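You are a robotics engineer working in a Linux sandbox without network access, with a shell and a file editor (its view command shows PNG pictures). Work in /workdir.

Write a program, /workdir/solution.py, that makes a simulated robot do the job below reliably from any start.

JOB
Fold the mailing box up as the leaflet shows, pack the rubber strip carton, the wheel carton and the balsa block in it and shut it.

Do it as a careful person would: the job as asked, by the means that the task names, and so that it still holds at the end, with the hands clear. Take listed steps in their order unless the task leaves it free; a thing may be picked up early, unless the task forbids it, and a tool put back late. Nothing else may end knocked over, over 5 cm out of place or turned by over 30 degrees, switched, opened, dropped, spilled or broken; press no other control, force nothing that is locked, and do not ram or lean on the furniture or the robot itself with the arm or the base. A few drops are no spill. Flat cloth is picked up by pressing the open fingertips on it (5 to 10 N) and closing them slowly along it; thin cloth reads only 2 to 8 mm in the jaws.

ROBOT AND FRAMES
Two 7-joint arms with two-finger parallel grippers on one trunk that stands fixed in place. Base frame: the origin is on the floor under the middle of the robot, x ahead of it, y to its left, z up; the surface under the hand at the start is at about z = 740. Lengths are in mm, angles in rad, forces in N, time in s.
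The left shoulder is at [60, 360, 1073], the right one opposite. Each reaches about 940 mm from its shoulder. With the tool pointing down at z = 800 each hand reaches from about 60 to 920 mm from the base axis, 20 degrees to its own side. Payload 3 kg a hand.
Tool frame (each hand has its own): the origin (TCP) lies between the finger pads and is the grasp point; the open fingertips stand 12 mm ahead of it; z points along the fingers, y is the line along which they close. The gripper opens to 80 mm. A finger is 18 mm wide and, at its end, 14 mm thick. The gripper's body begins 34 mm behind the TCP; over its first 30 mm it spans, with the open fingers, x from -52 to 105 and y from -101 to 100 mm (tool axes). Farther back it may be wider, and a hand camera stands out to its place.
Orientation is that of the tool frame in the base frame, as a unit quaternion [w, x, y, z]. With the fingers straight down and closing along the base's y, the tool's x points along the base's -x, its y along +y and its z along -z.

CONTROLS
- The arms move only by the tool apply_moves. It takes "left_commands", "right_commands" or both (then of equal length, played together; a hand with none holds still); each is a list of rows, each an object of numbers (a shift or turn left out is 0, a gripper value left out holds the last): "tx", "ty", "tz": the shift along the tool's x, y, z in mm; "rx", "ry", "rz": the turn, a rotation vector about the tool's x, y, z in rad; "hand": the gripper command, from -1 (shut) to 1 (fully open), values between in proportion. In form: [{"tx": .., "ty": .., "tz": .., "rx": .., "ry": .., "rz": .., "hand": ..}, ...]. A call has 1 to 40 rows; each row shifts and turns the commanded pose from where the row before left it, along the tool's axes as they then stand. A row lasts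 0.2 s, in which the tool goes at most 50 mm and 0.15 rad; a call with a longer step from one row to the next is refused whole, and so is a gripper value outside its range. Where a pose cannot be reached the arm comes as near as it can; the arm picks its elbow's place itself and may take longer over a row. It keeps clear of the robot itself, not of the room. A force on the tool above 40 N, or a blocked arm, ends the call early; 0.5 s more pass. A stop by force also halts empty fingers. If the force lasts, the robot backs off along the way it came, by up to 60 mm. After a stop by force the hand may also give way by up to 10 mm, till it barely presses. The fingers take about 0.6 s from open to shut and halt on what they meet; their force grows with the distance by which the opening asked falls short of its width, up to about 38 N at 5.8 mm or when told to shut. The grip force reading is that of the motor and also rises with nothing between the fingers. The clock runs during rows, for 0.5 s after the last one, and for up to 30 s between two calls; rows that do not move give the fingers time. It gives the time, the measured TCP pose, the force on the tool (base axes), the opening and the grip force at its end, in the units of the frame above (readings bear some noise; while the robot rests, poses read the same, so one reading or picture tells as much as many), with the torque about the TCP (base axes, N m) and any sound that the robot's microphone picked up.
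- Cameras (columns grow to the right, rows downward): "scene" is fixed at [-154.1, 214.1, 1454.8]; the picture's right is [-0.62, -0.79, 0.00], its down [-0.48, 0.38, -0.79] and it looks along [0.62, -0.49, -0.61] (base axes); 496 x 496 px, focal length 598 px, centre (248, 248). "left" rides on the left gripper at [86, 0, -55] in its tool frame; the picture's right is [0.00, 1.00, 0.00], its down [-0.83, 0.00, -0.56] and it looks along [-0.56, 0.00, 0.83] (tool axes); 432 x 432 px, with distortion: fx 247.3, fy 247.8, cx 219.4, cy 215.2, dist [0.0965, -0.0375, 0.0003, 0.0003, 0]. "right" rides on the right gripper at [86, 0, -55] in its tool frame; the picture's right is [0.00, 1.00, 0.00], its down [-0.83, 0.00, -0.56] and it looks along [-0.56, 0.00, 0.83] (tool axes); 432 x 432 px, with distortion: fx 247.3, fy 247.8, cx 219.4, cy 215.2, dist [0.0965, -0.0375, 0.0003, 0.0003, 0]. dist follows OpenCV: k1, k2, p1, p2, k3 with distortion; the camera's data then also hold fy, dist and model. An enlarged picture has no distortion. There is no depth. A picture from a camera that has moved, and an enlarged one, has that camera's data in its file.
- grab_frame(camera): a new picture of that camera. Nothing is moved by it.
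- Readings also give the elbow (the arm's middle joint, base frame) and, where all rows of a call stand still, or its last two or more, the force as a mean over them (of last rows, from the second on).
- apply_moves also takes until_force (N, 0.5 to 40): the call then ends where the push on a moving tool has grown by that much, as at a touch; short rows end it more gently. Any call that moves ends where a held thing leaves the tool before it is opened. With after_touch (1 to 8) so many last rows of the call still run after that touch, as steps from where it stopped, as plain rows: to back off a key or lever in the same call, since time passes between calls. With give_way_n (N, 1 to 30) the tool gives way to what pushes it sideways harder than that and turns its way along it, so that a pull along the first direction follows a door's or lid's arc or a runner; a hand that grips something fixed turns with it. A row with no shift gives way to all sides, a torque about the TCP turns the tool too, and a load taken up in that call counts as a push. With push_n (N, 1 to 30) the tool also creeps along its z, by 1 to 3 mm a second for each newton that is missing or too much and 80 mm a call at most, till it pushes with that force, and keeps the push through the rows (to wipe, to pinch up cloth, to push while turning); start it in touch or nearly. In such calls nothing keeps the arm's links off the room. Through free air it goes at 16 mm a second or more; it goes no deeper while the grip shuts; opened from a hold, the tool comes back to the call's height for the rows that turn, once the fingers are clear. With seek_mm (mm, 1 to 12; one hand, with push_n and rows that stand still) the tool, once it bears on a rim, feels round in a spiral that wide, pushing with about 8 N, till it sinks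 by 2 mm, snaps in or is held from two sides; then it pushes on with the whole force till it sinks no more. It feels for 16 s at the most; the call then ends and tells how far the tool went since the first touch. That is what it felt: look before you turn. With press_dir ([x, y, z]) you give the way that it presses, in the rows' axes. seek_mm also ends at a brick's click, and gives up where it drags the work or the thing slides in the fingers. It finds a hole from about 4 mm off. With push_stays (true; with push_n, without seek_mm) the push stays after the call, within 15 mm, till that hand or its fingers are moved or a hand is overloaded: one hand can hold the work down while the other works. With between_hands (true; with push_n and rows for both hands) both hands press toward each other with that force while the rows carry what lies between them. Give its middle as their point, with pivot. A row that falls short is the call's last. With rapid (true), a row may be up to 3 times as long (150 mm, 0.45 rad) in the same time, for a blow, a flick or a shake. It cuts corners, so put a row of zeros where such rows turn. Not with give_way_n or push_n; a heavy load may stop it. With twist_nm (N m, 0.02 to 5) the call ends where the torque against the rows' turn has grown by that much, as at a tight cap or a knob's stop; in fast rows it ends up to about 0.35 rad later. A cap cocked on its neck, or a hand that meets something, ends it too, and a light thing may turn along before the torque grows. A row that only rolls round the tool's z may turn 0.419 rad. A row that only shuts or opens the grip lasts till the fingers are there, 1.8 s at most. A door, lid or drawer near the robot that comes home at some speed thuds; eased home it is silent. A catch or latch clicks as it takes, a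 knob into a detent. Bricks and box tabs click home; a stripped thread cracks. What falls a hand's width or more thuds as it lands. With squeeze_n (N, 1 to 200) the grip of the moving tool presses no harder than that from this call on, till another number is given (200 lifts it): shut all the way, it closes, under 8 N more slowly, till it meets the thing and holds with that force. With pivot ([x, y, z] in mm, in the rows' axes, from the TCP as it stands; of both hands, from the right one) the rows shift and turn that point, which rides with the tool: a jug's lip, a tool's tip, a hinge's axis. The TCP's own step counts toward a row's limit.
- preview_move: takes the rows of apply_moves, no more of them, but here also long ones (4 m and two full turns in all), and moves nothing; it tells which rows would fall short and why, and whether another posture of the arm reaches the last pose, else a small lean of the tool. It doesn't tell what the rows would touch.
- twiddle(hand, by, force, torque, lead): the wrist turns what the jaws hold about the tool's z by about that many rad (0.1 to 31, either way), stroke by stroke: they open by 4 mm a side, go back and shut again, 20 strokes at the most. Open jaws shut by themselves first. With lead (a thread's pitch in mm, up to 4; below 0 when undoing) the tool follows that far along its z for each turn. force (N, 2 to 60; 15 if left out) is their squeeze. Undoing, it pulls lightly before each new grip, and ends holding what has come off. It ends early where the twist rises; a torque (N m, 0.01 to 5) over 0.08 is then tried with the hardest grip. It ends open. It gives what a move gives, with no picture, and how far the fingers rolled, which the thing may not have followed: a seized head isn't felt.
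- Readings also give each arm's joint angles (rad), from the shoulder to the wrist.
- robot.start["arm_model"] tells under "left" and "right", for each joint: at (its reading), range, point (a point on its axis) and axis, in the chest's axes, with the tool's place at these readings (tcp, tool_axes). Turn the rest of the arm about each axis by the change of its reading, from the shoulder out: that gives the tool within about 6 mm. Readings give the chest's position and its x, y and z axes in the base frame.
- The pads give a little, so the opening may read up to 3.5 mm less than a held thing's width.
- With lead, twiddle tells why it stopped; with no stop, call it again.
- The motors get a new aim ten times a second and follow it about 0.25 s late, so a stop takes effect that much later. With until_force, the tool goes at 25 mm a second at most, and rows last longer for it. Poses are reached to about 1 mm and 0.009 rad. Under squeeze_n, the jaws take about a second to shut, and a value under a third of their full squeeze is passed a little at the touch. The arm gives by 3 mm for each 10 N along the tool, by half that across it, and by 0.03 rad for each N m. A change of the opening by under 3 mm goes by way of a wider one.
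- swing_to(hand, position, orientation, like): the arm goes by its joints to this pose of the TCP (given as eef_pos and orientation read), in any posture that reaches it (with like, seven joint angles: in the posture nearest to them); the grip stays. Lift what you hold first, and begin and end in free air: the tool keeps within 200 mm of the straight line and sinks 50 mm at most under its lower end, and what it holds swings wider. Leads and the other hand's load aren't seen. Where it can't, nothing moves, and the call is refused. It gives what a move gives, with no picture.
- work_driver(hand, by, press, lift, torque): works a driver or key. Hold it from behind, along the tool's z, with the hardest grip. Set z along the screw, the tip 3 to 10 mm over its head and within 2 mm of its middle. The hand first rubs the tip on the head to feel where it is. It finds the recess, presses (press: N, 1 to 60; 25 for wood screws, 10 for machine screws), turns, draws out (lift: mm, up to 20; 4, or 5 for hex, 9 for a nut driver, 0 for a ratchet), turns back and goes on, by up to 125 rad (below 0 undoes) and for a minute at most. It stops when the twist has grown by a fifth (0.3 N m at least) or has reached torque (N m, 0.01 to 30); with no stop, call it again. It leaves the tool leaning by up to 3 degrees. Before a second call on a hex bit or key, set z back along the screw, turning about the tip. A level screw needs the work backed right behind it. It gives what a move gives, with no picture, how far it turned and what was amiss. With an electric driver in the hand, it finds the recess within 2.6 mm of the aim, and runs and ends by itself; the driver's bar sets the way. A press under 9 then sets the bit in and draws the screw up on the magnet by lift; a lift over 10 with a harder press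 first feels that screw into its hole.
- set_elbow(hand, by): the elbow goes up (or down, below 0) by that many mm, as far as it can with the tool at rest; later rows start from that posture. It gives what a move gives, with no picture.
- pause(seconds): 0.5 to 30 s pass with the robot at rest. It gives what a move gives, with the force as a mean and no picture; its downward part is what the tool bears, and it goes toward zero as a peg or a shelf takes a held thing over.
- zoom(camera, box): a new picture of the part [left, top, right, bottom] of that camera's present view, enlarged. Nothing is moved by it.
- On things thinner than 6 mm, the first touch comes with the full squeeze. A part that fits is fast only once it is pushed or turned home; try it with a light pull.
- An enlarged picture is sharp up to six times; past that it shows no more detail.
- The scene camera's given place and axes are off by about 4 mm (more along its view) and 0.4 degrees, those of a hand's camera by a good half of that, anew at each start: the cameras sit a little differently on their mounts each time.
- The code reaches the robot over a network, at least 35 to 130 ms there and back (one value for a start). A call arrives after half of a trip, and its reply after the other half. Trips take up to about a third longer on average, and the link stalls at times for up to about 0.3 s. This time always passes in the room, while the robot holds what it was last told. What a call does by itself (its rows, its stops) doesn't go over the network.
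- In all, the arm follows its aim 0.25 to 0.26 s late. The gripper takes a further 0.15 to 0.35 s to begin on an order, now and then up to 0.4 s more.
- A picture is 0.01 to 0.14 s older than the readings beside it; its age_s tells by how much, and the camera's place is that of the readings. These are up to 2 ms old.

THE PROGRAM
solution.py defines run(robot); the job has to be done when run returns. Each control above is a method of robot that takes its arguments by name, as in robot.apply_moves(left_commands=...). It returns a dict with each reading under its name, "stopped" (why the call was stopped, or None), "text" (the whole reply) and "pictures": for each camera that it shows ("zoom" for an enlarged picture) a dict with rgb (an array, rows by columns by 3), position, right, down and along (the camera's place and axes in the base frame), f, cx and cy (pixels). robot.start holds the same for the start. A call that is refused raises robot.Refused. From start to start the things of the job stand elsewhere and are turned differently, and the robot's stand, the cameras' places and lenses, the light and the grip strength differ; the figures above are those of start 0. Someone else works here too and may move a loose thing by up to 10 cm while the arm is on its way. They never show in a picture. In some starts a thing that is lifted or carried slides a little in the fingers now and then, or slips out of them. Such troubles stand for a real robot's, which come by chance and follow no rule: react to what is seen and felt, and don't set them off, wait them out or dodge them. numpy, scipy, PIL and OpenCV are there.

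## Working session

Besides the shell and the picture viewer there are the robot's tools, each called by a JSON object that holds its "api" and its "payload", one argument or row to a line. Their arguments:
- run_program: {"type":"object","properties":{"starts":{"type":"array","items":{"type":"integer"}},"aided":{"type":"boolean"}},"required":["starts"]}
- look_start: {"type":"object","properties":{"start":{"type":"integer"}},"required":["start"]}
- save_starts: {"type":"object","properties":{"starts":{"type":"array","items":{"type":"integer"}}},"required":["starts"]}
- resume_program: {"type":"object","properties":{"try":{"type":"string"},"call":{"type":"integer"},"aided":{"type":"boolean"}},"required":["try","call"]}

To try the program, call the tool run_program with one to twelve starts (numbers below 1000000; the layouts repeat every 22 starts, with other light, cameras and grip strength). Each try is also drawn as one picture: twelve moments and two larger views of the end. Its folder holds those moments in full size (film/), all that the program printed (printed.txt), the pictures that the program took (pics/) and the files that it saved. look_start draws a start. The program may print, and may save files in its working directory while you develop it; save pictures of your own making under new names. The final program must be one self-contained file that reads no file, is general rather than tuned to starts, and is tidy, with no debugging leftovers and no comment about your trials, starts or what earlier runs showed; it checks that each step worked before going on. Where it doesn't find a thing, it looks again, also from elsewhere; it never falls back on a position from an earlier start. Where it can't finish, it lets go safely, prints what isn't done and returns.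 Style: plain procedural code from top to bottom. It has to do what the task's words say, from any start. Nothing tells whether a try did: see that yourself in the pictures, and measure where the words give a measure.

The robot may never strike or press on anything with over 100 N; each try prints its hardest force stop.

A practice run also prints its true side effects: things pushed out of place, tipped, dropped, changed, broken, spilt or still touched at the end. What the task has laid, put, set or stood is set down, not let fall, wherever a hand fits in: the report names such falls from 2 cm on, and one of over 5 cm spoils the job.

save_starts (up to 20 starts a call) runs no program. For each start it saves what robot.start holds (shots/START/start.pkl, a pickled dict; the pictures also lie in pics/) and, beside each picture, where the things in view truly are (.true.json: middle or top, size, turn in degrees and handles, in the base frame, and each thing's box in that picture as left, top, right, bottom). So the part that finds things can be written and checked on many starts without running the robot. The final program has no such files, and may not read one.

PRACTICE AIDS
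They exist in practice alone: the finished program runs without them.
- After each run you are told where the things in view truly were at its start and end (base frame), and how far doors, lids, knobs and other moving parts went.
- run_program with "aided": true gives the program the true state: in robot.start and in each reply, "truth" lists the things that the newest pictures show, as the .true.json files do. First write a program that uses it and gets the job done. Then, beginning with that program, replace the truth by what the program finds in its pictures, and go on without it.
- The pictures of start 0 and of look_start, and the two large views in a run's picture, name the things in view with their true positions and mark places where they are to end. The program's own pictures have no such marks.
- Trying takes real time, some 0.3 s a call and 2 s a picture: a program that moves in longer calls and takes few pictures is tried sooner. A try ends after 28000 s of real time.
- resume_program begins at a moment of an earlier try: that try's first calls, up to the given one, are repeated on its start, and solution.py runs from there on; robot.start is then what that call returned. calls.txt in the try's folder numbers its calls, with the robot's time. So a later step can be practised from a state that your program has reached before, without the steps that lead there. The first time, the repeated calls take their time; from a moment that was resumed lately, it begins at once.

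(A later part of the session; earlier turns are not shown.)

{"api": "run_program", "payload": {
  "starts": [77,78,70,67,63,68,69,71,73,75,79,80],
  "aided": true
}}

```text
start 77: the program ran to its end; ended at 965 s after 513 calls; force stops 0; side effects: none; picture: runs/080_start77/film.png
truly, at the start (base frame, mm): mailing box middle [481.0, 175.0, 741.0], turned -1.0 degrees; rubber strip carton middle [535.0, -68.0, 754.0], turned -123.0 degrees; mailing box inside top [481.0, 177.0, 743.0], turned -1.0 degrees; wheel carton middle [304.0, -21.0, 753.0], turned 162.0 degrees; balsa block middle [542.0, -167.0, 752.0], turned 14.0 degrees; box leaflet middle [778.0, 156.0, 873.0], turned -82.0 degrees; mailing box right back ear middle [602.0, 274.0, 741.0], turned to 0.0 degrees (shut 90.0, open 0.0); grey sock middle [695.0, -366.0, 749.0], its own corners (two of the hem, then the upper outer ends) [[588.0, -267.0, 750.0], [657.0, -420.0, 750.0], [832.0, -431.0, 750.0], [832.0, -374.0, 752.0]], the middle of its top edge [672.0, -349.0, 746.0], 100% lying open; mailing box right side middle [600.0, 173.0, 741.0], turned to 0.0 degrees (shut 90.0, open 0.0); mailing box right lid wing middle [594.0, 374.0, 741.0], turned to 0.0 degrees (shut 90.0, open 0.0); mailing box back wall middle [483.0, 277.0, 741.0], turned to -0.0 degrees (shut 90.0, open 0.0); wooden tray middle [705.0, -395.0, 755.0], turned -90.0 degrees; mailing box inner wall middle [477.0, 22.0, 741.0], turned to 0.0 degrees (shut 90.0, open 0.0); polishing cloth middle [393.0, -311.0, 754.0], its own corners [[281.0, -238.0, 755.0], [308.0, -325.0, 741.0], [507.0, -332.0, 741.0], [452.0, -223.0, 741.0]], 38% lying open; mailing box right front ear middle [597.0, 68.0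, 741.0], turned to -0.0 degrees (shut 90.0, open 0.0); mailing box lid middle [485.0, 373.0, 741.0], turned to 0.0 degrees (shut 90.0, open 0.0)
truly, at the end (base frame, mm): mailing box inside top [424.0, -10.0, 743.0], turned -19.0 degrees; propeller unit middle [561.0, 650.0, 771.0], turned -90.0 degrees; dust cover middle [387.0, -512.0, 760.0], its own corners [[469.0, -440.0, 743.0], [496.0, -522.0, 741.0], [281.0, -551.0, 743.0], [407.0, -434.0, 741.0]], 25% lying open; thumb nut middle [625.0, 622.0, 751.0], turned 90.0 degrees
truly, parts that move: mailing box right back ear turns from 90 (shut) to 0 (open) degrees: 0 at the start, -13.6 to 158.8 on the way, 94.5 at the end; mailing box right side turns from 90 (shut) to 0 (open) degrees: 0 at the start, 0 to 140.9 on the way, 89.6 at the end; mailing box right lid wing turns from 90 (shut) to 0 (open) degrees: 0 at the start, 0 to 166.1 on the way, 98.3 at the end; mailing box back wall turns from 90 (shut) to 0 (open) degrees: -0 at the start, -0.6 to 87.4 on the way, 87.4 at the end; mailing box inner wall turns from 90 (shut) to 0 (open) degrees: 0 at the start, -1.4 to 108.7 on the way, 97.5 at the end; mailing box right front ear turns from 90 (shut) to 0 (open) degrees: -0 at the start, -13.6 to 146.8 on the way, 89.6 at the end; mailing box lid turns from 90 (shut) to 0 (open) degrees: 0 at the start, -0.2 to 95.2 on the way, 95.2 at the end; mailing box wall top turns from 90 (shut) to 0 (open) degrees: -0 at the start, -0 to 98 on the way, 81.5 at the end
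[513] The box is packed and shut.
t 965.3 LS90 RS90 LF90 RF90 LB89 RB94 FW89 WT82 IW98 BW87 LID95 LW97 RW98 FL84

start 78: the program ran to its end; ended at 989 s after 527 calls; force stops 0; side effects: none; picture: runs/080_start78/film.png
truly, at the start (base frame, mm): mailing box middle [489.0, -255.0, 741.0], turned 20.0 degrees; rubber strip carton middle [512.0, -609.0, 754.0], turned 177.0 degrees; mailing box inside top [488.0, -254.0, 743.0], turned 20.0 degrees; wheel carton middle [618.0, -506.0, 753.0], turned 86.0 degrees; balsa block middle [342.0, -562.0, 752.0], turned -109.0 degrees; mailing box left front ear middle [413.0, -394.0, 741.0], turned to -0.0 degrees (shut 90.0, open 0.0); mailing box inner wall middle [542.0, -399.0, 741.0], turned to 0.0 degrees (shut 90.0, open 0.0); mailing box right back ear middle [565.0, -119.0, 741.0], turned to 0.0 degrees (shut 90.0, open 0.0); mailing box wall top middle [533.0, -375.0, 741.0], turned to -0.0 degrees (shut 90.0, open 0.0); mailing box front wall middle [524.0, -351.0, 741.0], turned to -0.0 degrees (shut 90.0, open 0.0); mailing box right lid wing middle [522.0, -29.0, 741.0], turned to 0.0 degrees (shut 90.0, open 0.0); mailing box left side middle [377.0, -296.0, 741.0], turned to 0.0 degrees (shut 90.0, open 0.0); mailing box right side middle [601.0, -214.0, 741.0], turned to 0.0 degrees (shut 90.0, open 0.0); mailing box back wall middle [454.0, -160.0, 741.0], turned to -0.0 degrees (shut 90.0, open 0.0); mailing box lid middle [420.0, -69.0, 741.0], turned to 0.0 degrees (shut 90.0, open 0.0); box leaflet middle [819.0, -272.0, 873.0], turned -92.0 degrees
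truly, at the end (base frame, mm): mailing box middle [420.0, -261.0, 741.0], turned -16.0 degrees; mailing box inside top [420.0, -259.0, 743.0], turned -16.0 degrees; polishing cloth middle [393.0, -761.0, 754.0], its own corners [[282.0, -688.0, 755.0], [308.0, -775.0, 741.0], [508.0, -782.0, 741.0], [452.0, -673.0, 741.0]], 38% lying open; mailing box wall top middle [400.0, -334.0, 787.0], turned to 81.4 degrees (shut 90.0, open 0.0); mailing box front wall middle [399.0, -337.0, 764.0], turned to 89.4 degrees (shut 90.0, open 0.0); fuselage middle [643.0, 350.0, 797.0], turned -90.0 degrees; mailing box inner wall middle [401.0, -330.0, 765.0], turned to 97.6 degrees (shut 90.0, open 0.0)
truly, parts that move: mailing box left front ear turns from 90 (shut) to 0 (open) degrees: -0 at the start, -17.1 to 149.8 on the way, 89.6 at the end; mailing box inner wall turns from 90 (shut) to 0 (open) degrees: 0 at the start, -1.5 to 109.8 on the way, 97.6 at the end; mailing box right back ear turns from 90 (shut) to 0 (open) degrees: 0 at the start, -10.3 to 160 on the way, 89.6 at the end; mailing box wall top turns from 90 (shut) to 0 (open) degrees: -0 at the start, -0 to 98.3 on the way, 81.4 at the end; mailing box front wall turns from 90 (shut) to 0 (open) degrees: -0 at the start, -0 to 90.7 on the way, 89.4 at the end; mailing box right lid wing turns from 90 (shut) to 0 (open) degrees: 0 at the start, 0 to 165.5 on the way, 97.8 at the end; mailing box left side turns from 90 (shut) to 0 (open) degrees: 0 at the start, 0 to 142.1 on the way, 89.6 at the end; mailing box right side turns from 90 (shut) to 0 (open) degrees: 0 at the start, 0 to 139.4 on the way, 89.7 at the end
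[116] fold up the left side: the left side does not stay up
[527] The box is packed and shut.
t 989.0 LS90 RS90 LF90 RF90 LB89 RB90 FW89 WT81 IW98 BW87 LID95 LW96 RW98 FL84

start 70: the program ran to its end; ended at 982 s after 526 calls; force stops 0; side effects: none; picture: runs/080_start70/film.png
truly, at the start (base frame, mm): mailing box middle [387.0, -299.0, 741.0], turned 9.0 degrees; rubber strip carton middle [518.0, -603.0, 754.0], turned 160.0 degrees; mailing box inside top [386.0, -297.0, 743.0], turned 9.0 degrees; wheel carton middle [345.0, -527.0, 753.0], turned -77.0 degrees; balsa block middle [335.0, -656.0, 752.0], turned 127.0 degrees; mailing box front wall middle [402.0, -400.0, 741.0], turned to -0.0 degrees (shut 90.0, open 0.0); mailing box wall top middle [406.0, -425.0, 741.0], turned to -0.0 degrees (shut 90.0, open 0.0); mailing box left front ear middle [285.0, -420.0, 741.0], turned to -0.0 degrees (shut 90.0, open 0.0); mailing box inner wall middle [410.0, -450.0, 741.0], turned to 0.0 degrees (shut 90.0, open 0.0); mailing box left side middle [269.0, -317.0, 741.0], turned to 0.0 degrees (shut 90.0, open 0.0); mailing box right lid wing middle [464.0, -83.0, 741.0], turned to 0.0 degrees (shut 90.0, open 0.0); mailing box right front ear middle [520.0, -384.0, 741.0], turned to -0.0 degrees (shut 90.0, open 0.0); mailing box back wall middle [371.0, -198.0, 741.0], turned to -0.0 degrees (shut 90.0, open 0.0); mailing box right side middle [504.0, -281.0, 741.0], turned to 0.0 degrees (shut 90.0, open 0.0); mailing box left back ear middle [254.0, -217.0, 741.0], turned to 0.0 degrees (shut 90.0, open 0.0); propeller unit middle [561.0, 150.0, 771.0], turned -90.0 degrees
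truly, at the end (base frame, mm): mailing box middle [387.0, -293.0, 741.0], turned -11.0 degrees; mailing box inside top [387.0, -291.0, 743.0], turned -11.0 degrees; mailing box wall top middle [373.0, -368.0, 787.0], turned to 82.2 degrees (shut 90.0, open 0.0); polishing cloth middle [393.0, -811.0, 754.0], its own corners [[282.0, -738.0, 755.0], [308.0, -825.0, 741.0], [508.0, -832.0, 741.0], [452.0, -723.0, 741.0]], 38% lying open; mailing box front wall middle [372.0, -371.0, 764.0], turned to 89.4 degrees (shut 90.0, open 0.0); mailing box inner wall middle [373.0, -364.0, 765.0], turned to 96.8 degrees (shut 90.0, open 0.0); mailing box lid flap middle [374.0, -360.0, 763.0], turned to 85.0 degrees (shut 90.0, open 0.0)
truly, parts that move: mailing box front wall turns from 90 (shut) to 0 (open) degrees: -0 at the start, -0 to 90.7 on the way, 89.4 at the end; mailing box wall top turns from 90 (shut) to 0 (open) degrees: -0 at the start, -0 to 97.5 on the way, 82.2 at the end; mailing box left front ear turns from 90 (shut) to 0 (open) degrees: -0 at the start, -13.9 to 147.8 on the way, 89.6 at the end; mailing box inner wall turns from 90 (shut) to 0 (open) degrees: 0 at the start, -1.5 to 109.8 on the way, 96.8 at the end; mailing box left side turns from 90 (shut) to 0 (open) degrees: 0 at the start, 0 to 141.1 on the way, 89.7 at the end; mailing box right lid wing turns from 90 (shut) to 0 (open) degrees: 0 at the start, 0 to 163.9 on the way, 96.8 at the end; mailing box right front ear turns from 90 (shut) to 0 (open) degrees: -0 at the start, -9.5 to 149.3 on the way, 89.6 at the end; mailing box back wall turns from 90 (shut) to 0 (open) degrees: -0 at the start, -0.4 to 87.3 on the way, 87.3 at the end
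[526] The box is packed and shut.
t 982.2 LS90 RS90 LF90 RF90 LB89 RB90 FW89 WT82 IW97 BW87 LID95 LW98 RW97 FL85

start 67: the program ran to its end; ended at 875 s after 489 calls; force stops 0; side effects: none; picture: runs/080_start67/film.png
truly, at the start (base frame, mm): mailing box middle [621.0, 83.0, 741.0], turned 15.0 degrees; rubber strip carton middle [818.0, -62.0, 754.0], turned 15.0 degrees; mailing box inside top [620.0, 85.0, 743.0], turned 15.0 degrees; wheel carton middle [897.0, -212.0, 753.0], turned -26.0 degrees; balsa block middle [766.0, -232.0, 752.0], turned 70.0 degrees; mailing box lid middle [568.0, 275.0, 741.0], turned to 0.0 degrees (shut 90.0, open 0.0); mailing box back wall middle [594.0, 182.0, 741.0], turned to -0.0 degrees (shut 90.0, open 0.0); mailing box left lid wing middle [462.0, 248.0, 741.0], turned to 0.0 degrees (shut 90.0, open 0.0); mailing box left back ear middle [479.0, 149.0, 741.0], turned to 0.0 degrees (shut 90.0, open 0.0); mailing box right lid wing middle [672.0, 306.0, 741.0], turned to 0.0 degrees (shut 90.0, open 0.0); mailing box lid flap middle [543.0, 363.0, 741.0], turned to 0.0 degrees (shut 90.0, open 0.0); mailing box right back ear middle [708.0, 213.0, 741.0], turned to 0.0 degrees (shut 90.0, open 0.0); mailing box left side middle [506.0, 52.0, 741.0], turned to 0.0 degrees (shut 90.0, open 0.0); box leaflet middle [812.0, 371.0, 873.0], turned -50.0 degrees; mailing box right side middle [736.0, 115.0, 741.0], turned to 0.0 degrees (shut 90.0, open 0.0); mailing box front wall middle [648.0, -15.0, 741.0], turned to -0.0 degrees (shut 90.0, open 0.0)
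truly, at the end (base frame, mm): mailing box middle [606.0, -19.0, 741.0], turned 28.0 degrees; mailing box inside top [605.0, -17.0, 743.0], turned 28.0 degrees; fuselage middle [349.0, 632.0, 797.0], turned -45.0 degrees; wing strut middle [460.0, 582.0, 775.0], turned -45.0 degrees; wing strut middle [486.0, 556.0, 775.0], turned -45.0 degrees; tail fin middle [515.0, 535.0, 770.0], turned -45.0 degrees; wing pylon middle [422.0, 532.0, 756.0], turned -45.0 degrees; propeller unit middle [397.0, 467.0, 771.0], turned -45.0 degrees; thumb nut middle [462.0, 493.0, 751.0], turned 135.0 degrees
truly, parts that move: mailing box lid turns from 90 (shut) to 0 (open) degrees: 0 at the start, -0.2 to 95.2 on the way, 95.2 at the end; mailing box back wall turns from 90 (shut) to 0 (open) degrees: -0 at the start, -0.1 to 87.6 on the way, 87.4 at the end; mailing box left lid wing turns from 90 (shut) to 0 (open) degrees: 0 at the start, 0 to 161.8 on the way, 95.1 at the end; mailing box left back ear turns from 90 (shut) to 0 (open) degrees: 0 at the start, -16.1 to 162.6 on the way, 89.4 at the end; mailing box right lid wing turns from 90 (shut) to 0 (open) degrees: 0 at the start, 0 to 165.3 on the way, 97.7 at the end; mailing box lid flap turns from 90 (shut) to 0 (open) degrees: 0 at the start, 0 to 102.3 on the way, 84.4 at the end; mailing box right back ear turns from 90 (shut) to 0 (open) degrees: 0 at the start, -6.5 to 160.2 on the way, 89.4 at the end; mailing box left side turns from 90 (shut) to 0 (open) degrees: 0 at the start, 0 to 141.8 on the way, 89.8 at the end
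[489] The box is packed and shut.
t 874.7 LS90 RS90 LF90 RF90 LB89 RB89 FW89 WT81 IW98 BW87 LID95 LW95 RW98 FL84

start 63: the program ran to its end; ended at 858 s after 456 calls; force stops 0; side effects: none; picture: runs/080_start63/film.png
truly, at the start (base frame, mm): mailing box middle [595.0, 86.0, 741.0], turned 78.0 degrees; rubber strip carton middle [860.0, 123.0, 754.0], turned 51.0 degrees; mailing box inside top [594.0, 86.0, 743.0], turned 78.0 degrees; wheel carton middle [892.0, -112.0, 753.0], turned -139.0 degrees; balsa block middle [807.0, -181.0, 752.0], turned 24.0 degrees; mailing box right side middle [621.0, 203.0, 741.0], turned to 0.0 degrees (shut 90.0, open 0.0); mailing box right back ear middle [522.0, 224.0, 741.0], turned to 0.0 degrees (shut 90.0, open 0.0); mailing box right front ear middle [722.0, 180.0, 741.0], turned to -0.0 degrees (shut 90.0, open 0.0); mailing box right lid wing middle [422.0, 235.0, 741.0], turned to 0.0 degrees (shut 90.0, open 0.0); box leaflet middle [890.0, 335.0, 873.0], turned -47.0 degrees; tail fin middle [480.0, 570.0, 770.0], turned -45.0 degrees; mailing box back wall middle [496.0, 108.0, 741.0], turned to -0.0 degrees (shut 90.0, open 0.0); thumb nut middle [426.0, 528.0, 751.0], turned 135.0 degrees; propeller unit middle [361.0, 503.0, 771.0], turned -45.0 degrees; wing strut middle [450.0, 592.0, 775.0], turned -45.0 degrees; mailing box front wall middle [695.0, 65.0, 741.0], turned to -0.0 degrees (shut 90.0, open 0.0)
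truly, at the end (base frame, mm): mailing box middle [579.0, -6.0, 741.0], turned 38.0 degrees; mailing box inside top [578.0, -5.0, 743.0], turned 38.0 degrees; wing strut middle [450.0, 592.0, 775.0], turned -45.0 degrees; wing strut middle [425.0, 617.0, 775.0], turned -45.0 degrees; tail fin middle [480.0, 570.0, 770.0], turned -45.0 degrees; fuselage middle [314.0, 667.0, 797.0], turned -45.0 degrees; wing pylon middle [387.0, 568.0, 756.0], turned -45.0 degrees; propeller unit middle [361.0, 503.0, 771.0], turned -45.0 degrees; thumb nut middle [426.0, 528.0, 751.0], turned 135.0 degrees
truly, parts that move: mailing box right side turns from 90 (shut) to 0 (open) degrees: 0 at the start, 0 to 142.7 on the way, 89.5 at the end; mailing box right back ear turns from 90 (shut) to 0 (open) degrees: 0 at the start, -18.7 to 161.6 on the way, 89.6 at the end; mailing box right front ear turns from 90 (shut) to 0 (open) degrees: -0 at the start, -18.7 to 150.1 on the way, 89.6 at the end; mailing box right lid wing turns from 90 (shut) to 0 (open) degrees: 0 at the start, 0 to 166.7 on the way, 98.5 at the end; mailing box back wall turns from 90 (shut) to 0 (open) degrees: -0 at the start, -0.5 to 87.4 on the way, 87.3 at the end; mailing box front wall turns from 90 (shut) to 0 (open) degrees: -0 at the start, -0 to 90.6 on the way, 89.4 at the end; mailing box left side turns from 90 (shut) to 0 (open) degrees: 0 at the start, 0 to 142.3 on the way, 89.8 at the end; mailing box left front ear turns from 90 (shut) to 0 (open) degrees: -0 at the start, -17.6 to 149.3 on the way, 89.6 at the end
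[456] The box is packed and shut.
t 858.0 LS90 RS90 LF90 RF90 LB89 RB90 FW89 WT80 IW98 BW87 LID95 LW97 RW98 FL85

start 68: the program ran to its end; ended at 849 s after 453 calls; force stops 0; side effects: none; picture: runs/080_start68/film.png
truly, at the start (base frame, mm): mailing box middle [523.0, 207.0, 741.0], turned 15.0 degrees; rubber strip carton middle [699.0, -30.0, 754.0], turned 109.0 degrees; mailing box inside top [523.0, 208.0, 743.0], turned 15.0 degrees; wheel carton middle [518.0, -177.0, 753.0], turned -87.0 degrees; balsa block middle [470.0, -57.0, 752.0], turned -93.0 degrees; mailing box back wall middle [498.0, 305.0, 741.0], turned to -0.0 degrees (shut 90.0, open 0.0); mailing box left back ear middle [383.0, 275.0, 741.0], turned to 0.0 degrees (shut 90.0, open 0.0); mailing box lid middle [474.0, 399.0, 741.0], turned to 0.0 degrees (shut 90.0, open 0.0); mailing box left side middle [408.0, 177.0, 741.0], turned to 0.0 degrees (shut 90.0, open 0.0); mailing box left lid wing middle [367.0, 374.0, 741.0], turned to 0.0 degrees (shut 90.0, open 0.0); mailing box right back ear middle [613.0, 334.0, 741.0], turned to 0.0 degrees (shut 90.0, open 0.0); mailing box right side middle [639.0, 237.0, 741.0], turned to 0.0 degrees (shut 90.0, open 0.0); mailing box right lid wing middle [579.0, 429.0, 741.0], turned to 0.0 degrees (shut 90.0, open 0.0); mailing box front wall middle [549.0, 108.0, 741.0], turned to -0.0 degrees (shut 90.0, open 0.0); mailing box lid flap middle [451.0, 488.0, 741.0], turned to 0.0 degrees (shut 90.0, open 0.0); mailing box left front ear middle [434.0, 76.0, 741.0], turned to -0.0 degrees (shut 90.0, open 0.0)
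truly, at the end (base frame, mm): mailing box middle [481.0, 19.0, 741.0], turned -12.0 degrees; mailing box inside top [481.0, 21.0, 743.0], turned -12.0 degrees; dust cover middle [487.0, -512.0, 760.0], its own corners [[569.0, -440.0, 743.0], [596.0, -522.0, 741.0], [381.0, -551.0, 743.0], [507.0, -434.0, 741.0]], 25% lying open; propeller unit middle [661.0, 650.0, 771.0], turned -90.0 degrees
truly, parts that move: mailing box back wall turns from 90 (shut) to 0 (open) degrees: -0 at the start, -0.4 to 87.4 on the way, 87.4 at the end; mailing box left back ear turns from 90 (shut) to 0 (open) degrees: 0 at the start, -13.8 to 159.4 on the way, 94.8 at the end; mailing box lid turns from 90 (shut) to 0 (open) degrees: 0 at the start, -0.2 to 95.2 on the way, 95.2 at the end; mailing box left side turns from 90 (shut) to 0 (open) degrees: 0 at the start, 0 to 141 on the way, 89.8 at the end; mailing box left lid wing turns from 90 (shut) to 0 (open) degrees: 0 at the start, 0 to 165.4 on the way, 97.7 at the end; mailing box right back ear turns from 90 (shut) to 0 (open) degrees: 0 at the start, -12.3 to 158.3 on the way, 89.4 at the end; mailing box right side turns from 90 (shut) to 0 (open) degrees: 0 at the start, 0 to 140.3 on the way, 89.6 at the end; mailing box right lid wing turns from 90 (shut) to 0 (open) degrees: 0 at the start, 0 to 161.8 on the way, 95.4 at the end
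[453] The box is packed and shut.
t 848.8 LS90 RS90 LF90 RF90 LB95 RB89 FW89 WT81 IW98 BW87 LID95 LW98 RW95 FL84

start 69: the program ran to its end; ended at 964 s after 491 calls; force stops 0; side effects: none; picture: runs/080_start69/film.png
truly, at the start (base frame, mm): mailing box middle [547.0, 98.0, 741.0], turned 34.0 degrees; rubber strip carton middle [710.0, -109.0, 754.0], turned 88.0 degrees; mailing box inside top [546.0, 100.0, 743.0], turned 34.0 degrees; wheel carton middle [553.0, -148.0, 753.0], turned -106.0 degrees; balsa block middle [417.0, -87.0, 752.0], turned -142.0 degrees; polishing cloth middle [493.0, -311.0, 754.0], its own corners [[382.0, -238.0, 755.0], [408.0, -325.0, 741.0], [608.0, -332.0, 741.0], [552.0, -223.0, 741.0]], 38% lying open; mailing box right back ear middle [588.0, 249.0, 741.0], turned to 0.0 degrees (shut 90.0, open 0.0); mailing box right side middle [645.0, 166.0, 741.0], turned to 0.0 degrees (shut 90.0, open 0.0); mailing box right lid wing middle [523.0, 326.0, 741.0], turned to 0.0 degrees (shut 90.0, open 0.0); mailing box back wall middle [489.0, 182.0, 741.0], turned to -0.0 degrees (shut 90.0, open 0.0); mailing box lid middle [435.0, 262.0, 741.0], turned to -0.0 degrees (shut 90.0, open 0.0); mailing box right front ear middle [704.0, 80.0, 741.0], turned to -0.0 degrees (shut 90.0, open 0.0); mailing box left front ear middle [508.0, -55.0, 741.0], turned to -0.0 degrees (shut 90.0, open 0.0); dust cover middle [487.0, -512.0, 760.0], its own corners [[569.0, -440.0, 743.0], [596.0, -522.0, 741.0], [381.0, -551.0, 743.0], [507.0, -434.0, 741.0]], 25% lying open; box leaflet middle [881.0, 151.0, 873.0], turned -89.0 degrees; mailing box lid flap middle [383.0, 338.0, 741.0], turned to 0.0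 degrees (shut 90.0, open 0.0)
truly, at the end (base frame, mm): mailing box middle [464.0, 6.0, 741.0], turned -12.0 degrees; rubber strip carton middle [470.0, 48.0, 757.0], turned -12.0 degrees; mailing box inside top [465.0, 7.0, 743.0], turned -12.0 degrees; balsa block middle [490.0, -23.0, 755.0], turned 168.0 degrees; dust cover middle [487.0, -512.0, 760.0], its own corners [[569.0, -440.0, 743.0], [596.0, -522.0, 741.0], [381.0, -551.0, 743.0], [507.0, -434.0, 741.0]], 25% lying open; propeller unit middle [661.0, 650.0, 771.0], turned -90.0 degrees
truly, parts that move: mailing box right back ear turns from 90 (shut) to 0 (open) degrees: 0 at the start, -17.8 to 159.6 on the way, 89.4 at the end; mailing box right side turns from 90 (shut) to 0 (open) degrees: 0 at the start, 0 to 142.4 on the way, 89.9 at the end; mailing box right lid wing turns from 90 (shut) to 0 (open) degrees: 0 at the start, 0 to 165.6 on the way, 98 at the end; mailing box back wall turns from 90 (shut) to 0 (open) degrees: -0 at the start, -0.6 to 87.5 on the way, 87.4 at the end; mailing box lid turns from 90 (shut) to 0 (open) degrees: -0 at the start, -0.2 to 95.2 on the way, 95.2 at the end; mailing box right front ear turns from 90 (shut) to 0 (open) degrees: -0 at the start, -17.8 to 149.1 on the way, 89.6 at the end; mailing box left front ear turns from 90 (shut) to 0 (open) degrees: -0 at the start, -19.6 to 152.4 on the way, 89.6 at the end; mailing box lid flap turns from 90 (shut) to 0 (open) degrees: 0 at the start, 0 to 106.8 on the way, 84.5 at the end
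[118] fold in the left front ear: the left front ear does not stay up
[428] shut the lid: no posture of the arms reaches there
[491] The box is packed and shut.
t 963.5 LS90 RS90 LF90 RF90 LB89 RB89 FW89 WT80 IW99 BW87 LID95 LW96 RW98 FL84

start 71: the program ran to its end; ended at 909 s after 481 calls; force stops 0; side effects: none; picture: runs/080_start71/film.png
truly, at the start (base frame, mm): mailing box middle [510.0, 197.0, 741.0], turned -17.0 degrees; rubber strip carton middle [663.0, -158.0, 754.0], turned 25.0 degrees; mailing box inside top [510.0, 198.0, 743.0], turned -17.0 degrees; wheel carton middle [496.0, -127.0, 753.0], turned -176.0 degrees; balsa block middle [625.0, -51.0, 752.0], turned 170.0 degrees; polishing cloth middle [493.0, -311.0, 754.0], its own corners [[382.0, -238.0, 755.0], [408.0, -325.0, 741.0], [608.0, -332.0, 741.0], [552.0, -223.0, 741.0]], 38% lying open; mailing box back wall middle [539.0, 294.0, 741.0], turned to -0.0 degrees (shut 90.0, open 0.0); mailing box lid middle [567.0, 386.0, 741.0], turned to 0.0 degrees (shut 90.0, open 0.0); mailing box right back ear middle [653.0, 259.0, 741.0], turned to 0.0 degrees (shut 90.0, open 0.0); mailing box right lid wing middle [672.0, 358.0, 741.0], turned to 0.0 degrees (shut 90.0, open 0.0); mailing box left back ear middle [425.0, 328.0, 741.0], turned to 0.0 degrees (shut 90.0, open 0.0); mailing box right side middle [624.0, 162.0, 741.0], turned to 0.0 degrees (shut 90.0, open 0.0); mailing box left lid wing middle [463.0, 421.0, 741.0], turned to 0.0 degrees (shut 90.0, open 0.0); mailing box lid flap middle [593.0, 475.0, 741.0], turned to 0.0 degrees (shut 90.0, open 0.0); mailing box left side middle [395.0, 231.0, 741.0], turned to 0.0 degrees (shut 90.0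, open 0.0); mailing box inner wall middle [465.0, 50.0, 741.0], turned to 0.0 degrees (shut 90.0, open 0.0)
truly, at the end (base frame, mm): mailing box inside top [463.0, 8.0, 743.0], turned -11.0 degrees; dust cover middle [487.0, -512.0, 760.0], its own corners [[569.0, -440.0, 743.0], [596.0, -522.0, 741.0], [381.0, -551.0, 743.0], [507.0, -434.0, 741.0]], 25% lying open; propeller unit middle [661.0, 650.0, 771.0], turned -90.0 degrees
truly, parts that move: mailing box back wall turns from 90 (shut) to 0 (open) degrees: -0 at the start, -0.2 to 87.4 on the way, 87.4 at the end; mailing box lid turns from 90 (shut) to 0 (open) degrees: 0 at the start, -0.2 to 95.2 on the way, 95.2 at the end; mailing box right back ear turns from 90 (shut) to 0 (open) degrees: 0 at the start, -8.6 to 159 on the way, 89.4 at the end; mailing box right lid wing turns from 90 (shut) to 0 (open) degrees: 0 at the start, 0 to 165.2 on the way, 97.8 at the end; mailing box left back ear turns from 90 (shut) to 0 (open) degrees: 0 at the start, -11.9 to 158.2 on the way, 93.8 at the end; mailing box right side turns from 90 (shut) to 0 (open) degrees: 0 at the start, 0 to 138.6 on the way, 90.1 at the end; mailing box left lid wing turns from 90 (shut) to 0 (open) degrees: 0 at the start, 0 to 163.2 on the way, 96.4 at the end; mailing box lid flap turns from 90 (shut) to 0 (open) degrees: 0 at the start, 0 to 101.2 on the way, 84.4 at the end
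[481] The box is packed and shut.
t 908.6 LS90 RS90 LF90 RF90 LB94 RB89 FW89 WT80 IW98 BW87 LID95 LW96 RW98 FL84

start 73: the program ran to its end; ended at 890 s after 464 calls; force stops 0; side effects: none; picture: runs/080_start73/film.png
truly, at the start (base frame, mm): mailing box middle [571.0, 80.0, 741.0], turned 27.0 degrees; rubber strip carton middle [788.0, 122.0, 754.0], turned -59.0 degrees; mailing box inside top [570.0, 81.0, 743.0], turned 27.0 degrees; wheel carton middle [846.0, -42.0, 753.0], turned 134.0 degrees; balsa block middle [753.0, -106.0, 752.0], turned 84.0 degrees; mailing box right back ear middle [630.0, 224.0, 741.0], turned to 0.0 degrees (shut 90.0, open 0.0); box leaflet middle [790.0, 402.0, 873.0], turned -45.0 degrees; mailing box left front ear middle [513.0, -67.0, 741.0], turned to -0.0 degrees (shut 90.0, open 0.0); mailing box right lid wing middle [576.0, 309.0, 741.0], turned to 0.0 degrees (shut 90.0, open 0.0); mailing box inner wall middle [641.0, -56.0, 741.0], turned to 0.0 degrees (shut 90.0, open 0.0); mailing box right side middle [677.0, 135.0, 741.0], turned to 0.0 degrees (shut 90.0, open 0.0); mailing box wall top middle [630.0, -33.0, 741.0], turned to -0.0 degrees (shut 90.0, open 0.0); mailing box back wall middle [525.0, 170.0, 741.0], turned to -0.0 degrees (shut 90.0, open 0.0); mailing box front wall middle [618.0, -10.0, 741.0], turned to -0.0 degrees (shut 90.0, open 0.0); mailing box lid middle [480.0, 256.0, 741.0], turned to 0.0 degrees (shut 90.0, open 0.0); mailing box left side middle [465.0, 25.0, 741.0], turned to 0.0 degrees (shut 90.0, open 0.0)
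truly, at the end (base frame, mm): mailing box inside top [529.0, 64.0, 743.0], turned 30.0 degrees; wing strut middle [415.0, 627.0, 775.0], turned -45.0 degrees; tail fin middle [444.0, 605.0, 770.0], turned -45.0 degrees; wing strut middle [390.0, 653.0, 775.0], turned -45.0 degrees; propeller unit middle [326.0, 538.0, 771.0], turned -45.0 degrees; wing pylon middle [351.0, 603.0, 756.0], turned -45.0 degrees; fuselage middle [278.0, 703.0, 797.0], turned -45.0 degrees
truly, parts that move: mailing box right back ear turns from 90 (shut) to 0 (open) degrees: 0 at the start, -14.7 to 161.5 on the way, 89.4 at the end; mailing box left front ear turns from 90 (shut) to 0 (open) degrees: -0 at the start, -18 to 150.6 on the way, 89.6 at the end; mailing box right lid wing turns from 90 (shut) to 0 (open) degrees: 0 at the start, 0 to 168.4 on the way, 99.7 at the end; mailing box inner wall turns from 90 (shut) to 0 (open) degrees: 0 at the start, -1.4 to 108.2 on the way, 98.1 at the end; mailing box right side turns from 90 (shut) to 0 (open) degrees: 0 at the start, 0 to 141.5 on the way, 90 at the end; mailing box wall top turns from 90 (shut) to 0 (open) degrees: -0 at the start, -0 to 97.9 on the way, 80.8 at the end; mailing box back wall turns from 90 (shut) to 0 (open) degrees: -0 at the start, -0.1 to 87.6 on the way, 87.4 at the end; mailing box front wall turns from 90 (shut) to 0 (open) degrees: -0 at the start, -0 to 90.6 on the way, 89.4 at the end
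[244] pack the rubber strip carton: no safe way for the arms
[263] pack the wheel carton: the right hand fell short
[464] The box is packed and shut.
t 890.1 LS90 RS90 LF90 RF90 LB89 RB89 FW89 WT81 IW98 BW87 LID95 LW96 RW100 FL84

start 75: the program ran to its end; ended at 833 s after 442 calls; force stops 0; side effects: none; picture: runs/080_start75/film.png
truly, at the start (base frame, mm): mailing box middle [555.0, 170.0, 741.0], turned -6.0 degrees; rubber strip carton middle [435.0, -99.0, 754.0], turned -69.0 degrees; mailing box inside top [555.0, 172.0, 743.0], turned -6.0 degrees; wheel carton middle [573.0, -171.0, 753.0], turned 135.0 degrees; balsa block middle [555.0, -82.0, 752.0], turned 163.0 degrees; mailing box lid middle [574.0, 367.0, 741.0], turned to 0.0 degrees (shut 90.0, open 0.0); mailing box back wall middle [565.0, 271.0, 741.0], turned to -0.0 degrees (shut 90.0, open 0.0); mailing box right lid wing middle [683.0, 359.0, 741.0], turned to 0.0 degrees (shut 90.0, open 0.0); mailing box right back ear middle [683.0, 259.0, 741.0], turned to 0.0 degrees (shut 90.0, open 0.0); mailing box lid flap middle [584.0, 459.0, 741.0], turned to 0.0 degrees (shut 90.0, open 0.0); mailing box left lid wing middle [466.0, 381.0, 741.0], turned to 0.0 degrees (shut 90.0, open 0.0); mailing box left back ear middle [446.0, 282.0, 741.0], turned to 0.0 degrees (shut 90.0, open 0.0); mailing box right side middle [673.0, 158.0, 741.0], turned to 0.0 degrees (shut 90.0, open 0.0); mailing box left side middle [436.0, 182.0, 741.0], turned to 0.0 degrees (shut 90.0, open 0.0); box leaflet middle [827.0, 112.0, 873.0], turned -97.0 degrees; thumb nut middle [675.0, 572.0, 751.0], turned 90.0 degrees
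truly, at the end (base frame, mm): mailing box middle [418.0, -32.0, 741.0], turned -11.0 degrees; mailing box inside top [418.0, -30.0, 743.0], turned -11.0 degrees; dust cover middle [437.0, -562.0, 760.0], its own corners [[519.0, -490.0, 743.0], [546.0, -572.0, 741.0], [331.0, -601.0, 743.0], [457.0, -484.0, 741.0]], 25% lying open; propeller unit middle [611.0, 600.0, 771.0], turned -90.0 degrees; fuselage middle [693.0, 750.0, 797.0], turned -90.0 degrees; wing pylon middle [675.0, 628.0, 756.0], turned -90.0 degrees; thumb nut middle [675.0, 572.0, 751.0], turned 90.0 degrees; polishing cloth middle [443.0, -361.0, 754.0], its own corners [[331.0, -288.0, 755.0], [358.0, -375.0, 741.0], [557.0, -382.0, 741.0], [502.0, -273.0, 741.0]], 38% lying open
truly, parts that move: mailing box lid turns from 90 (shut) to 0 (open) degrees: 0 at the start, -0.2 to 94.6 on the way, 94.6 at the end; mailing box back wall turns from 90 (shut) to 0 (open) degrees: -0 at the start, -0.6 to 87.4 on the way, 87.3 at the end; mailing box right lid wing turns from 90 (shut) to 0 (open) degrees: 0 at the start, 0 to 164.2 on the way, 97.3 at the end; mailing box right back ear turns from 90 (shut) to 0 (open) degrees: 0 at the start, -18.2 to 157.4 on the way, 89.4 at the end; mailing box lid flap turns from 90 (shut) to 0 (open) degrees: 0 at the start, 0 to 108.8 on the way, 85 at the end; mailing box left lid wing turns from 90 (shut) to 0 (open) degrees: 0 at the start, 0 to 165.7 on the way, 97.8 at the end; mailing box left back ear turns from 90 (shut) to 0 (open) degrees: 0 at the start, -14.2 to 162.1 on the way, 89.6 at the end; mailing box right side turns from 90 (shut) to 0 (open) degrees: 0 at the start, 0 to 142.5 on the way, 89.7 at the end
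[442] The box is packed and shut.
t 832.5 LS90 RS90 LF90 RF90 LB90 RB89 FW89 WT81 IW98 BW87 LID95 LW98 RW97 FL85

start 79: the program ran to its end; ended at 854 s after 455 calls; force stops 0; side effects: none; picture: runs/080_start79/film.png
truly, at the start (base frame, mm): mailing box middle [544.0, 217.0, 741.0], turned 75.0 degrees; rubber strip carton middle [865.0, 116.0, 754.0], turned 153.0 degrees; mailing box inside top [543.0, 217.0, 743.0], turned 75.0 degrees; wheel carton middle [782.0, 15.0, 753.0], turned 27.0 degrees; balsa block middle [706.0, -98.0, 752.0], turned 28.0 degrees; mailing box right side middle [575.0, 332.0, 741.0], turned to 0.0 degrees (shut 90.0, open 0.0); mailing box right front ear middle [676.0, 305.0, 741.0], turned to -0.0 degrees (shut 90.0, open 0.0); box leaflet middle [759.0, 470.0, 873.0], turned -50.0 degrees; mailing box right back ear middle [477.0, 358.0, 741.0], turned to 0.0 degrees (shut 90.0, open 0.0); mailing box front wall middle [643.0, 191.0, 741.0], turned to -0.0 degrees (shut 90.0, open 0.0); mailing box wall top middle [668.0, 184.0, 741.0], turned to -0.0 degrees (shut 90.0, open 0.0); mailing box back wall middle [446.0, 243.0, 741.0], turned to -0.0 degrees (shut 90.0, open 0.0); mailing box inner wall middle [692.0, 178.0, 741.0], turned to 0.0 degrees (shut 90.0, open 0.0); mailing box left side middle [514.0, 102.0, 741.0], turned to 0.0 degrees (shut 90.0, open 0.0); mailing box left front ear middle [615.0, 75.0, 741.0], turned to -0.0 degrees (shut 90.0, open 0.0); mailing box right lid wing middle [378.0, 374.0, 741.0], turned to 0.0 degrees (shut 90.0, open 0.0)
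truly, at the end (base frame, mm): mailing box middle [594.0, 57.0, 741.0], turned 39.0 degrees; mailing box inside top [593.0, 59.0, 743.0], turned 39.0 degrees; tail fin middle [444.0, 676.0, 770.0], turned -45.0 degrees; wing strut middle [415.0, 698.0, 775.0], turned -45.0 degrees; propeller unit middle [326.0, 609.0, 771.0], turned -45.0 degrees; wing strut middle [390.0, 723.0, 775.0], turned -45.0 degrees; thumb nut middle [391.0, 634.0, 751.0], turned 135.0 degrees; wing pylon middle [351.0, 674.0, 756.0], turned -45.0 degrees; fuselage middle [278.0, 773.0, 797.0], turned -45.0 degrees
truly, parts that move: mailing box right side turns from 90 (shut) to 0 (open) degrees: 0 at the start, 0 to 143.4 on the way, 90.1 at the end; mailing box right front ear turns from 90 (shut) to 0 (open) degrees: -0 at the start, -20.6 to 149.6 on the way, 89.6 at the end; mailing box right back ear turns from 90 (shut) to 0 (open) degrees: 0 at the start, -20.6 to 161.4 on the way, 89.4 at the end; mailing box front wall turns from 90 (shut) to 0 (open) degrees: -0 at the start, -0 to 90.5 on the way, 89.4 at the end; mailing box wall top turns from 90 (shut) to 0 (open) degrees: -0 at the start, -0 to 97.2 on the way, 80.7 at the end; mailing box back wall turns from 90 (shut) to 0 (open) degrees: -0 at the start, -0.2 to 88 on the way, 87.4 at the end; mailing box inner wall turns from 90 (shut) to 0 (open) degrees: 0 at the start, 0 to 110.5 on the way, 98.3 at the end; mailing box left side turns from 90 (shut) to 0 (open) degrees: 0 at the start, 0 to 141.8 on the way, 89.7 at the end
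[455] The box is packed and shut.
t 853.8 LS90 RS90 LF90 RF90 LB89 RB89 FW89 WT81 IW98 BW87 LID95 LW97 RW97 FL84

start 80: the program ran to its end; ended at 891 s after 488 calls; force stops 0; side effects: none; picture: runs/080_start80/film.png
truly, at the start (base frame, mm): mailing box middle [584.0, 175.0, 741.0], turned 35.0 degrees; rubber strip carton middle [860.0, 87.0, 754.0], turned 169.0 degrees; mailing box inside top [583.0, 176.0, 743.0], turned 35.0 degrees; wheel carton middle [805.0, -58.0, 753.0], turned -33.0 degrees; balsa block middle [741.0, -143.0, 752.0], turned -84.0 degrees; mailing box right back ear middle [623.0, 326.0, 741.0], turned to 0.0 degrees (shut 90.0, open 0.0); mailing box back wall middle [525.0, 258.0, 741.0], turned to -0.0 degrees (shut 90.0, open 0.0); mailing box right lid wing middle [557.0, 402.0, 741.0], turned to 0.0 degrees (shut 90.0, open 0.0); mailing box lid middle [470.0, 336.0, 741.0], turned to 0.0 degrees (shut 90.0, open 0.0); mailing box right side middle [681.0, 243.0, 741.0], turned to 0.0 degrees (shut 90.0, open 0.0); mailing box lid flap middle [416.0, 412.0, 741.0], turned to 0.0 degrees (shut 90.0, open 0.0); box leaflet middle [802.0, 395.0, 873.0], turned -49.0 degrees; mailing box left lid wing middle [379.0, 276.0, 741.0], turned to 0.0 degrees (shut 90.0, open 0.0); mailing box left back ear middle [429.0, 188.0, 741.0], turned to 0.0 degrees (shut 90.0, open 0.0); mailing box left side middle [487.0, 106.0, 741.0], turned to 0.0 degrees (shut 90.0, open 0.0); mailing box right front ear middle [741.0, 158.0, 741.0], turned to -0.0 degrees (shut 90.0, open 0.0)
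truly, at the end (base frame, mm): mailing box middle [577.0, 68.0, 741.0], turned 38.0 degrees; mailing box inside top [576.0, 70.0, 743.0], turned 38.0 degrees; tail fin middle [444.0, 676.0, 770.0], turned -45.0 degrees; wing strut middle [415.0, 698.0, 775.0], turned -45.0 degrees; propeller unit middle [326.0, 609.0, 771.0], turned -45.0 degrees; wing strut middle [390.0, 723.0, 775.0], turned -45.0 degrees; thumb nut middle [391.0, 634.0, 751.0], turned 135.0 degrees; wing pylon middle [351.0, 674.0, 756.0], turned -45.0 degrees; fuselage middle [278.0, 773.0, 797.0], turned -45.0 degrees
truly, parts that move: mailing box right back ear turns from 90 (shut) to 0 (open) degrees: 0 at the start, -11 to 159.9 on the way, 89.4 at the end; mailing box back wall turns from 90 (shut) to 0 (open) degrees: -0 at the start, -0.4 to 87.4 on the way, 87.3 at the end; mailing box right lid wing turns from 90 (shut) to 0 (open) degrees: 0 at the start, 0 to 166.5 on the way, 98.6 at the end; mailing box lid turns from 90 (shut) to 0 (open) degrees: 0 at the start, -0.2 to 94.6 on the way, 94.6 at the end; mailing box right side turns from 90 (shut) to 0 (open) degrees: 0 at the start, 0 to 139.7 on the way, 89.8 at the end; mailing box lid flap turns from 90 (shut) to 0 (open) degrees: 0 at the start, 0 to 102.8 on the way, 85 at the end; mailing box left lid wing turns from 90 (shut) to 0 (open) degrees: 0 at the start, 0 to 163.6 on the way, 96.9 at the end; mailing box left back ear turns from 90 (shut) to 0 (open) degrees: 0 at the start, -21.1 to 159.2 on the way, 89.4 at the end
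[162] fold in the left back ear: no safe way for the arms
[484] The box is packed and shut.
t 891.2 LS90 RS90 LF90 RF90 LB89 RB89 FW89 WT81 IW98 BW87 LID95 LW97 RW99 FL85
```

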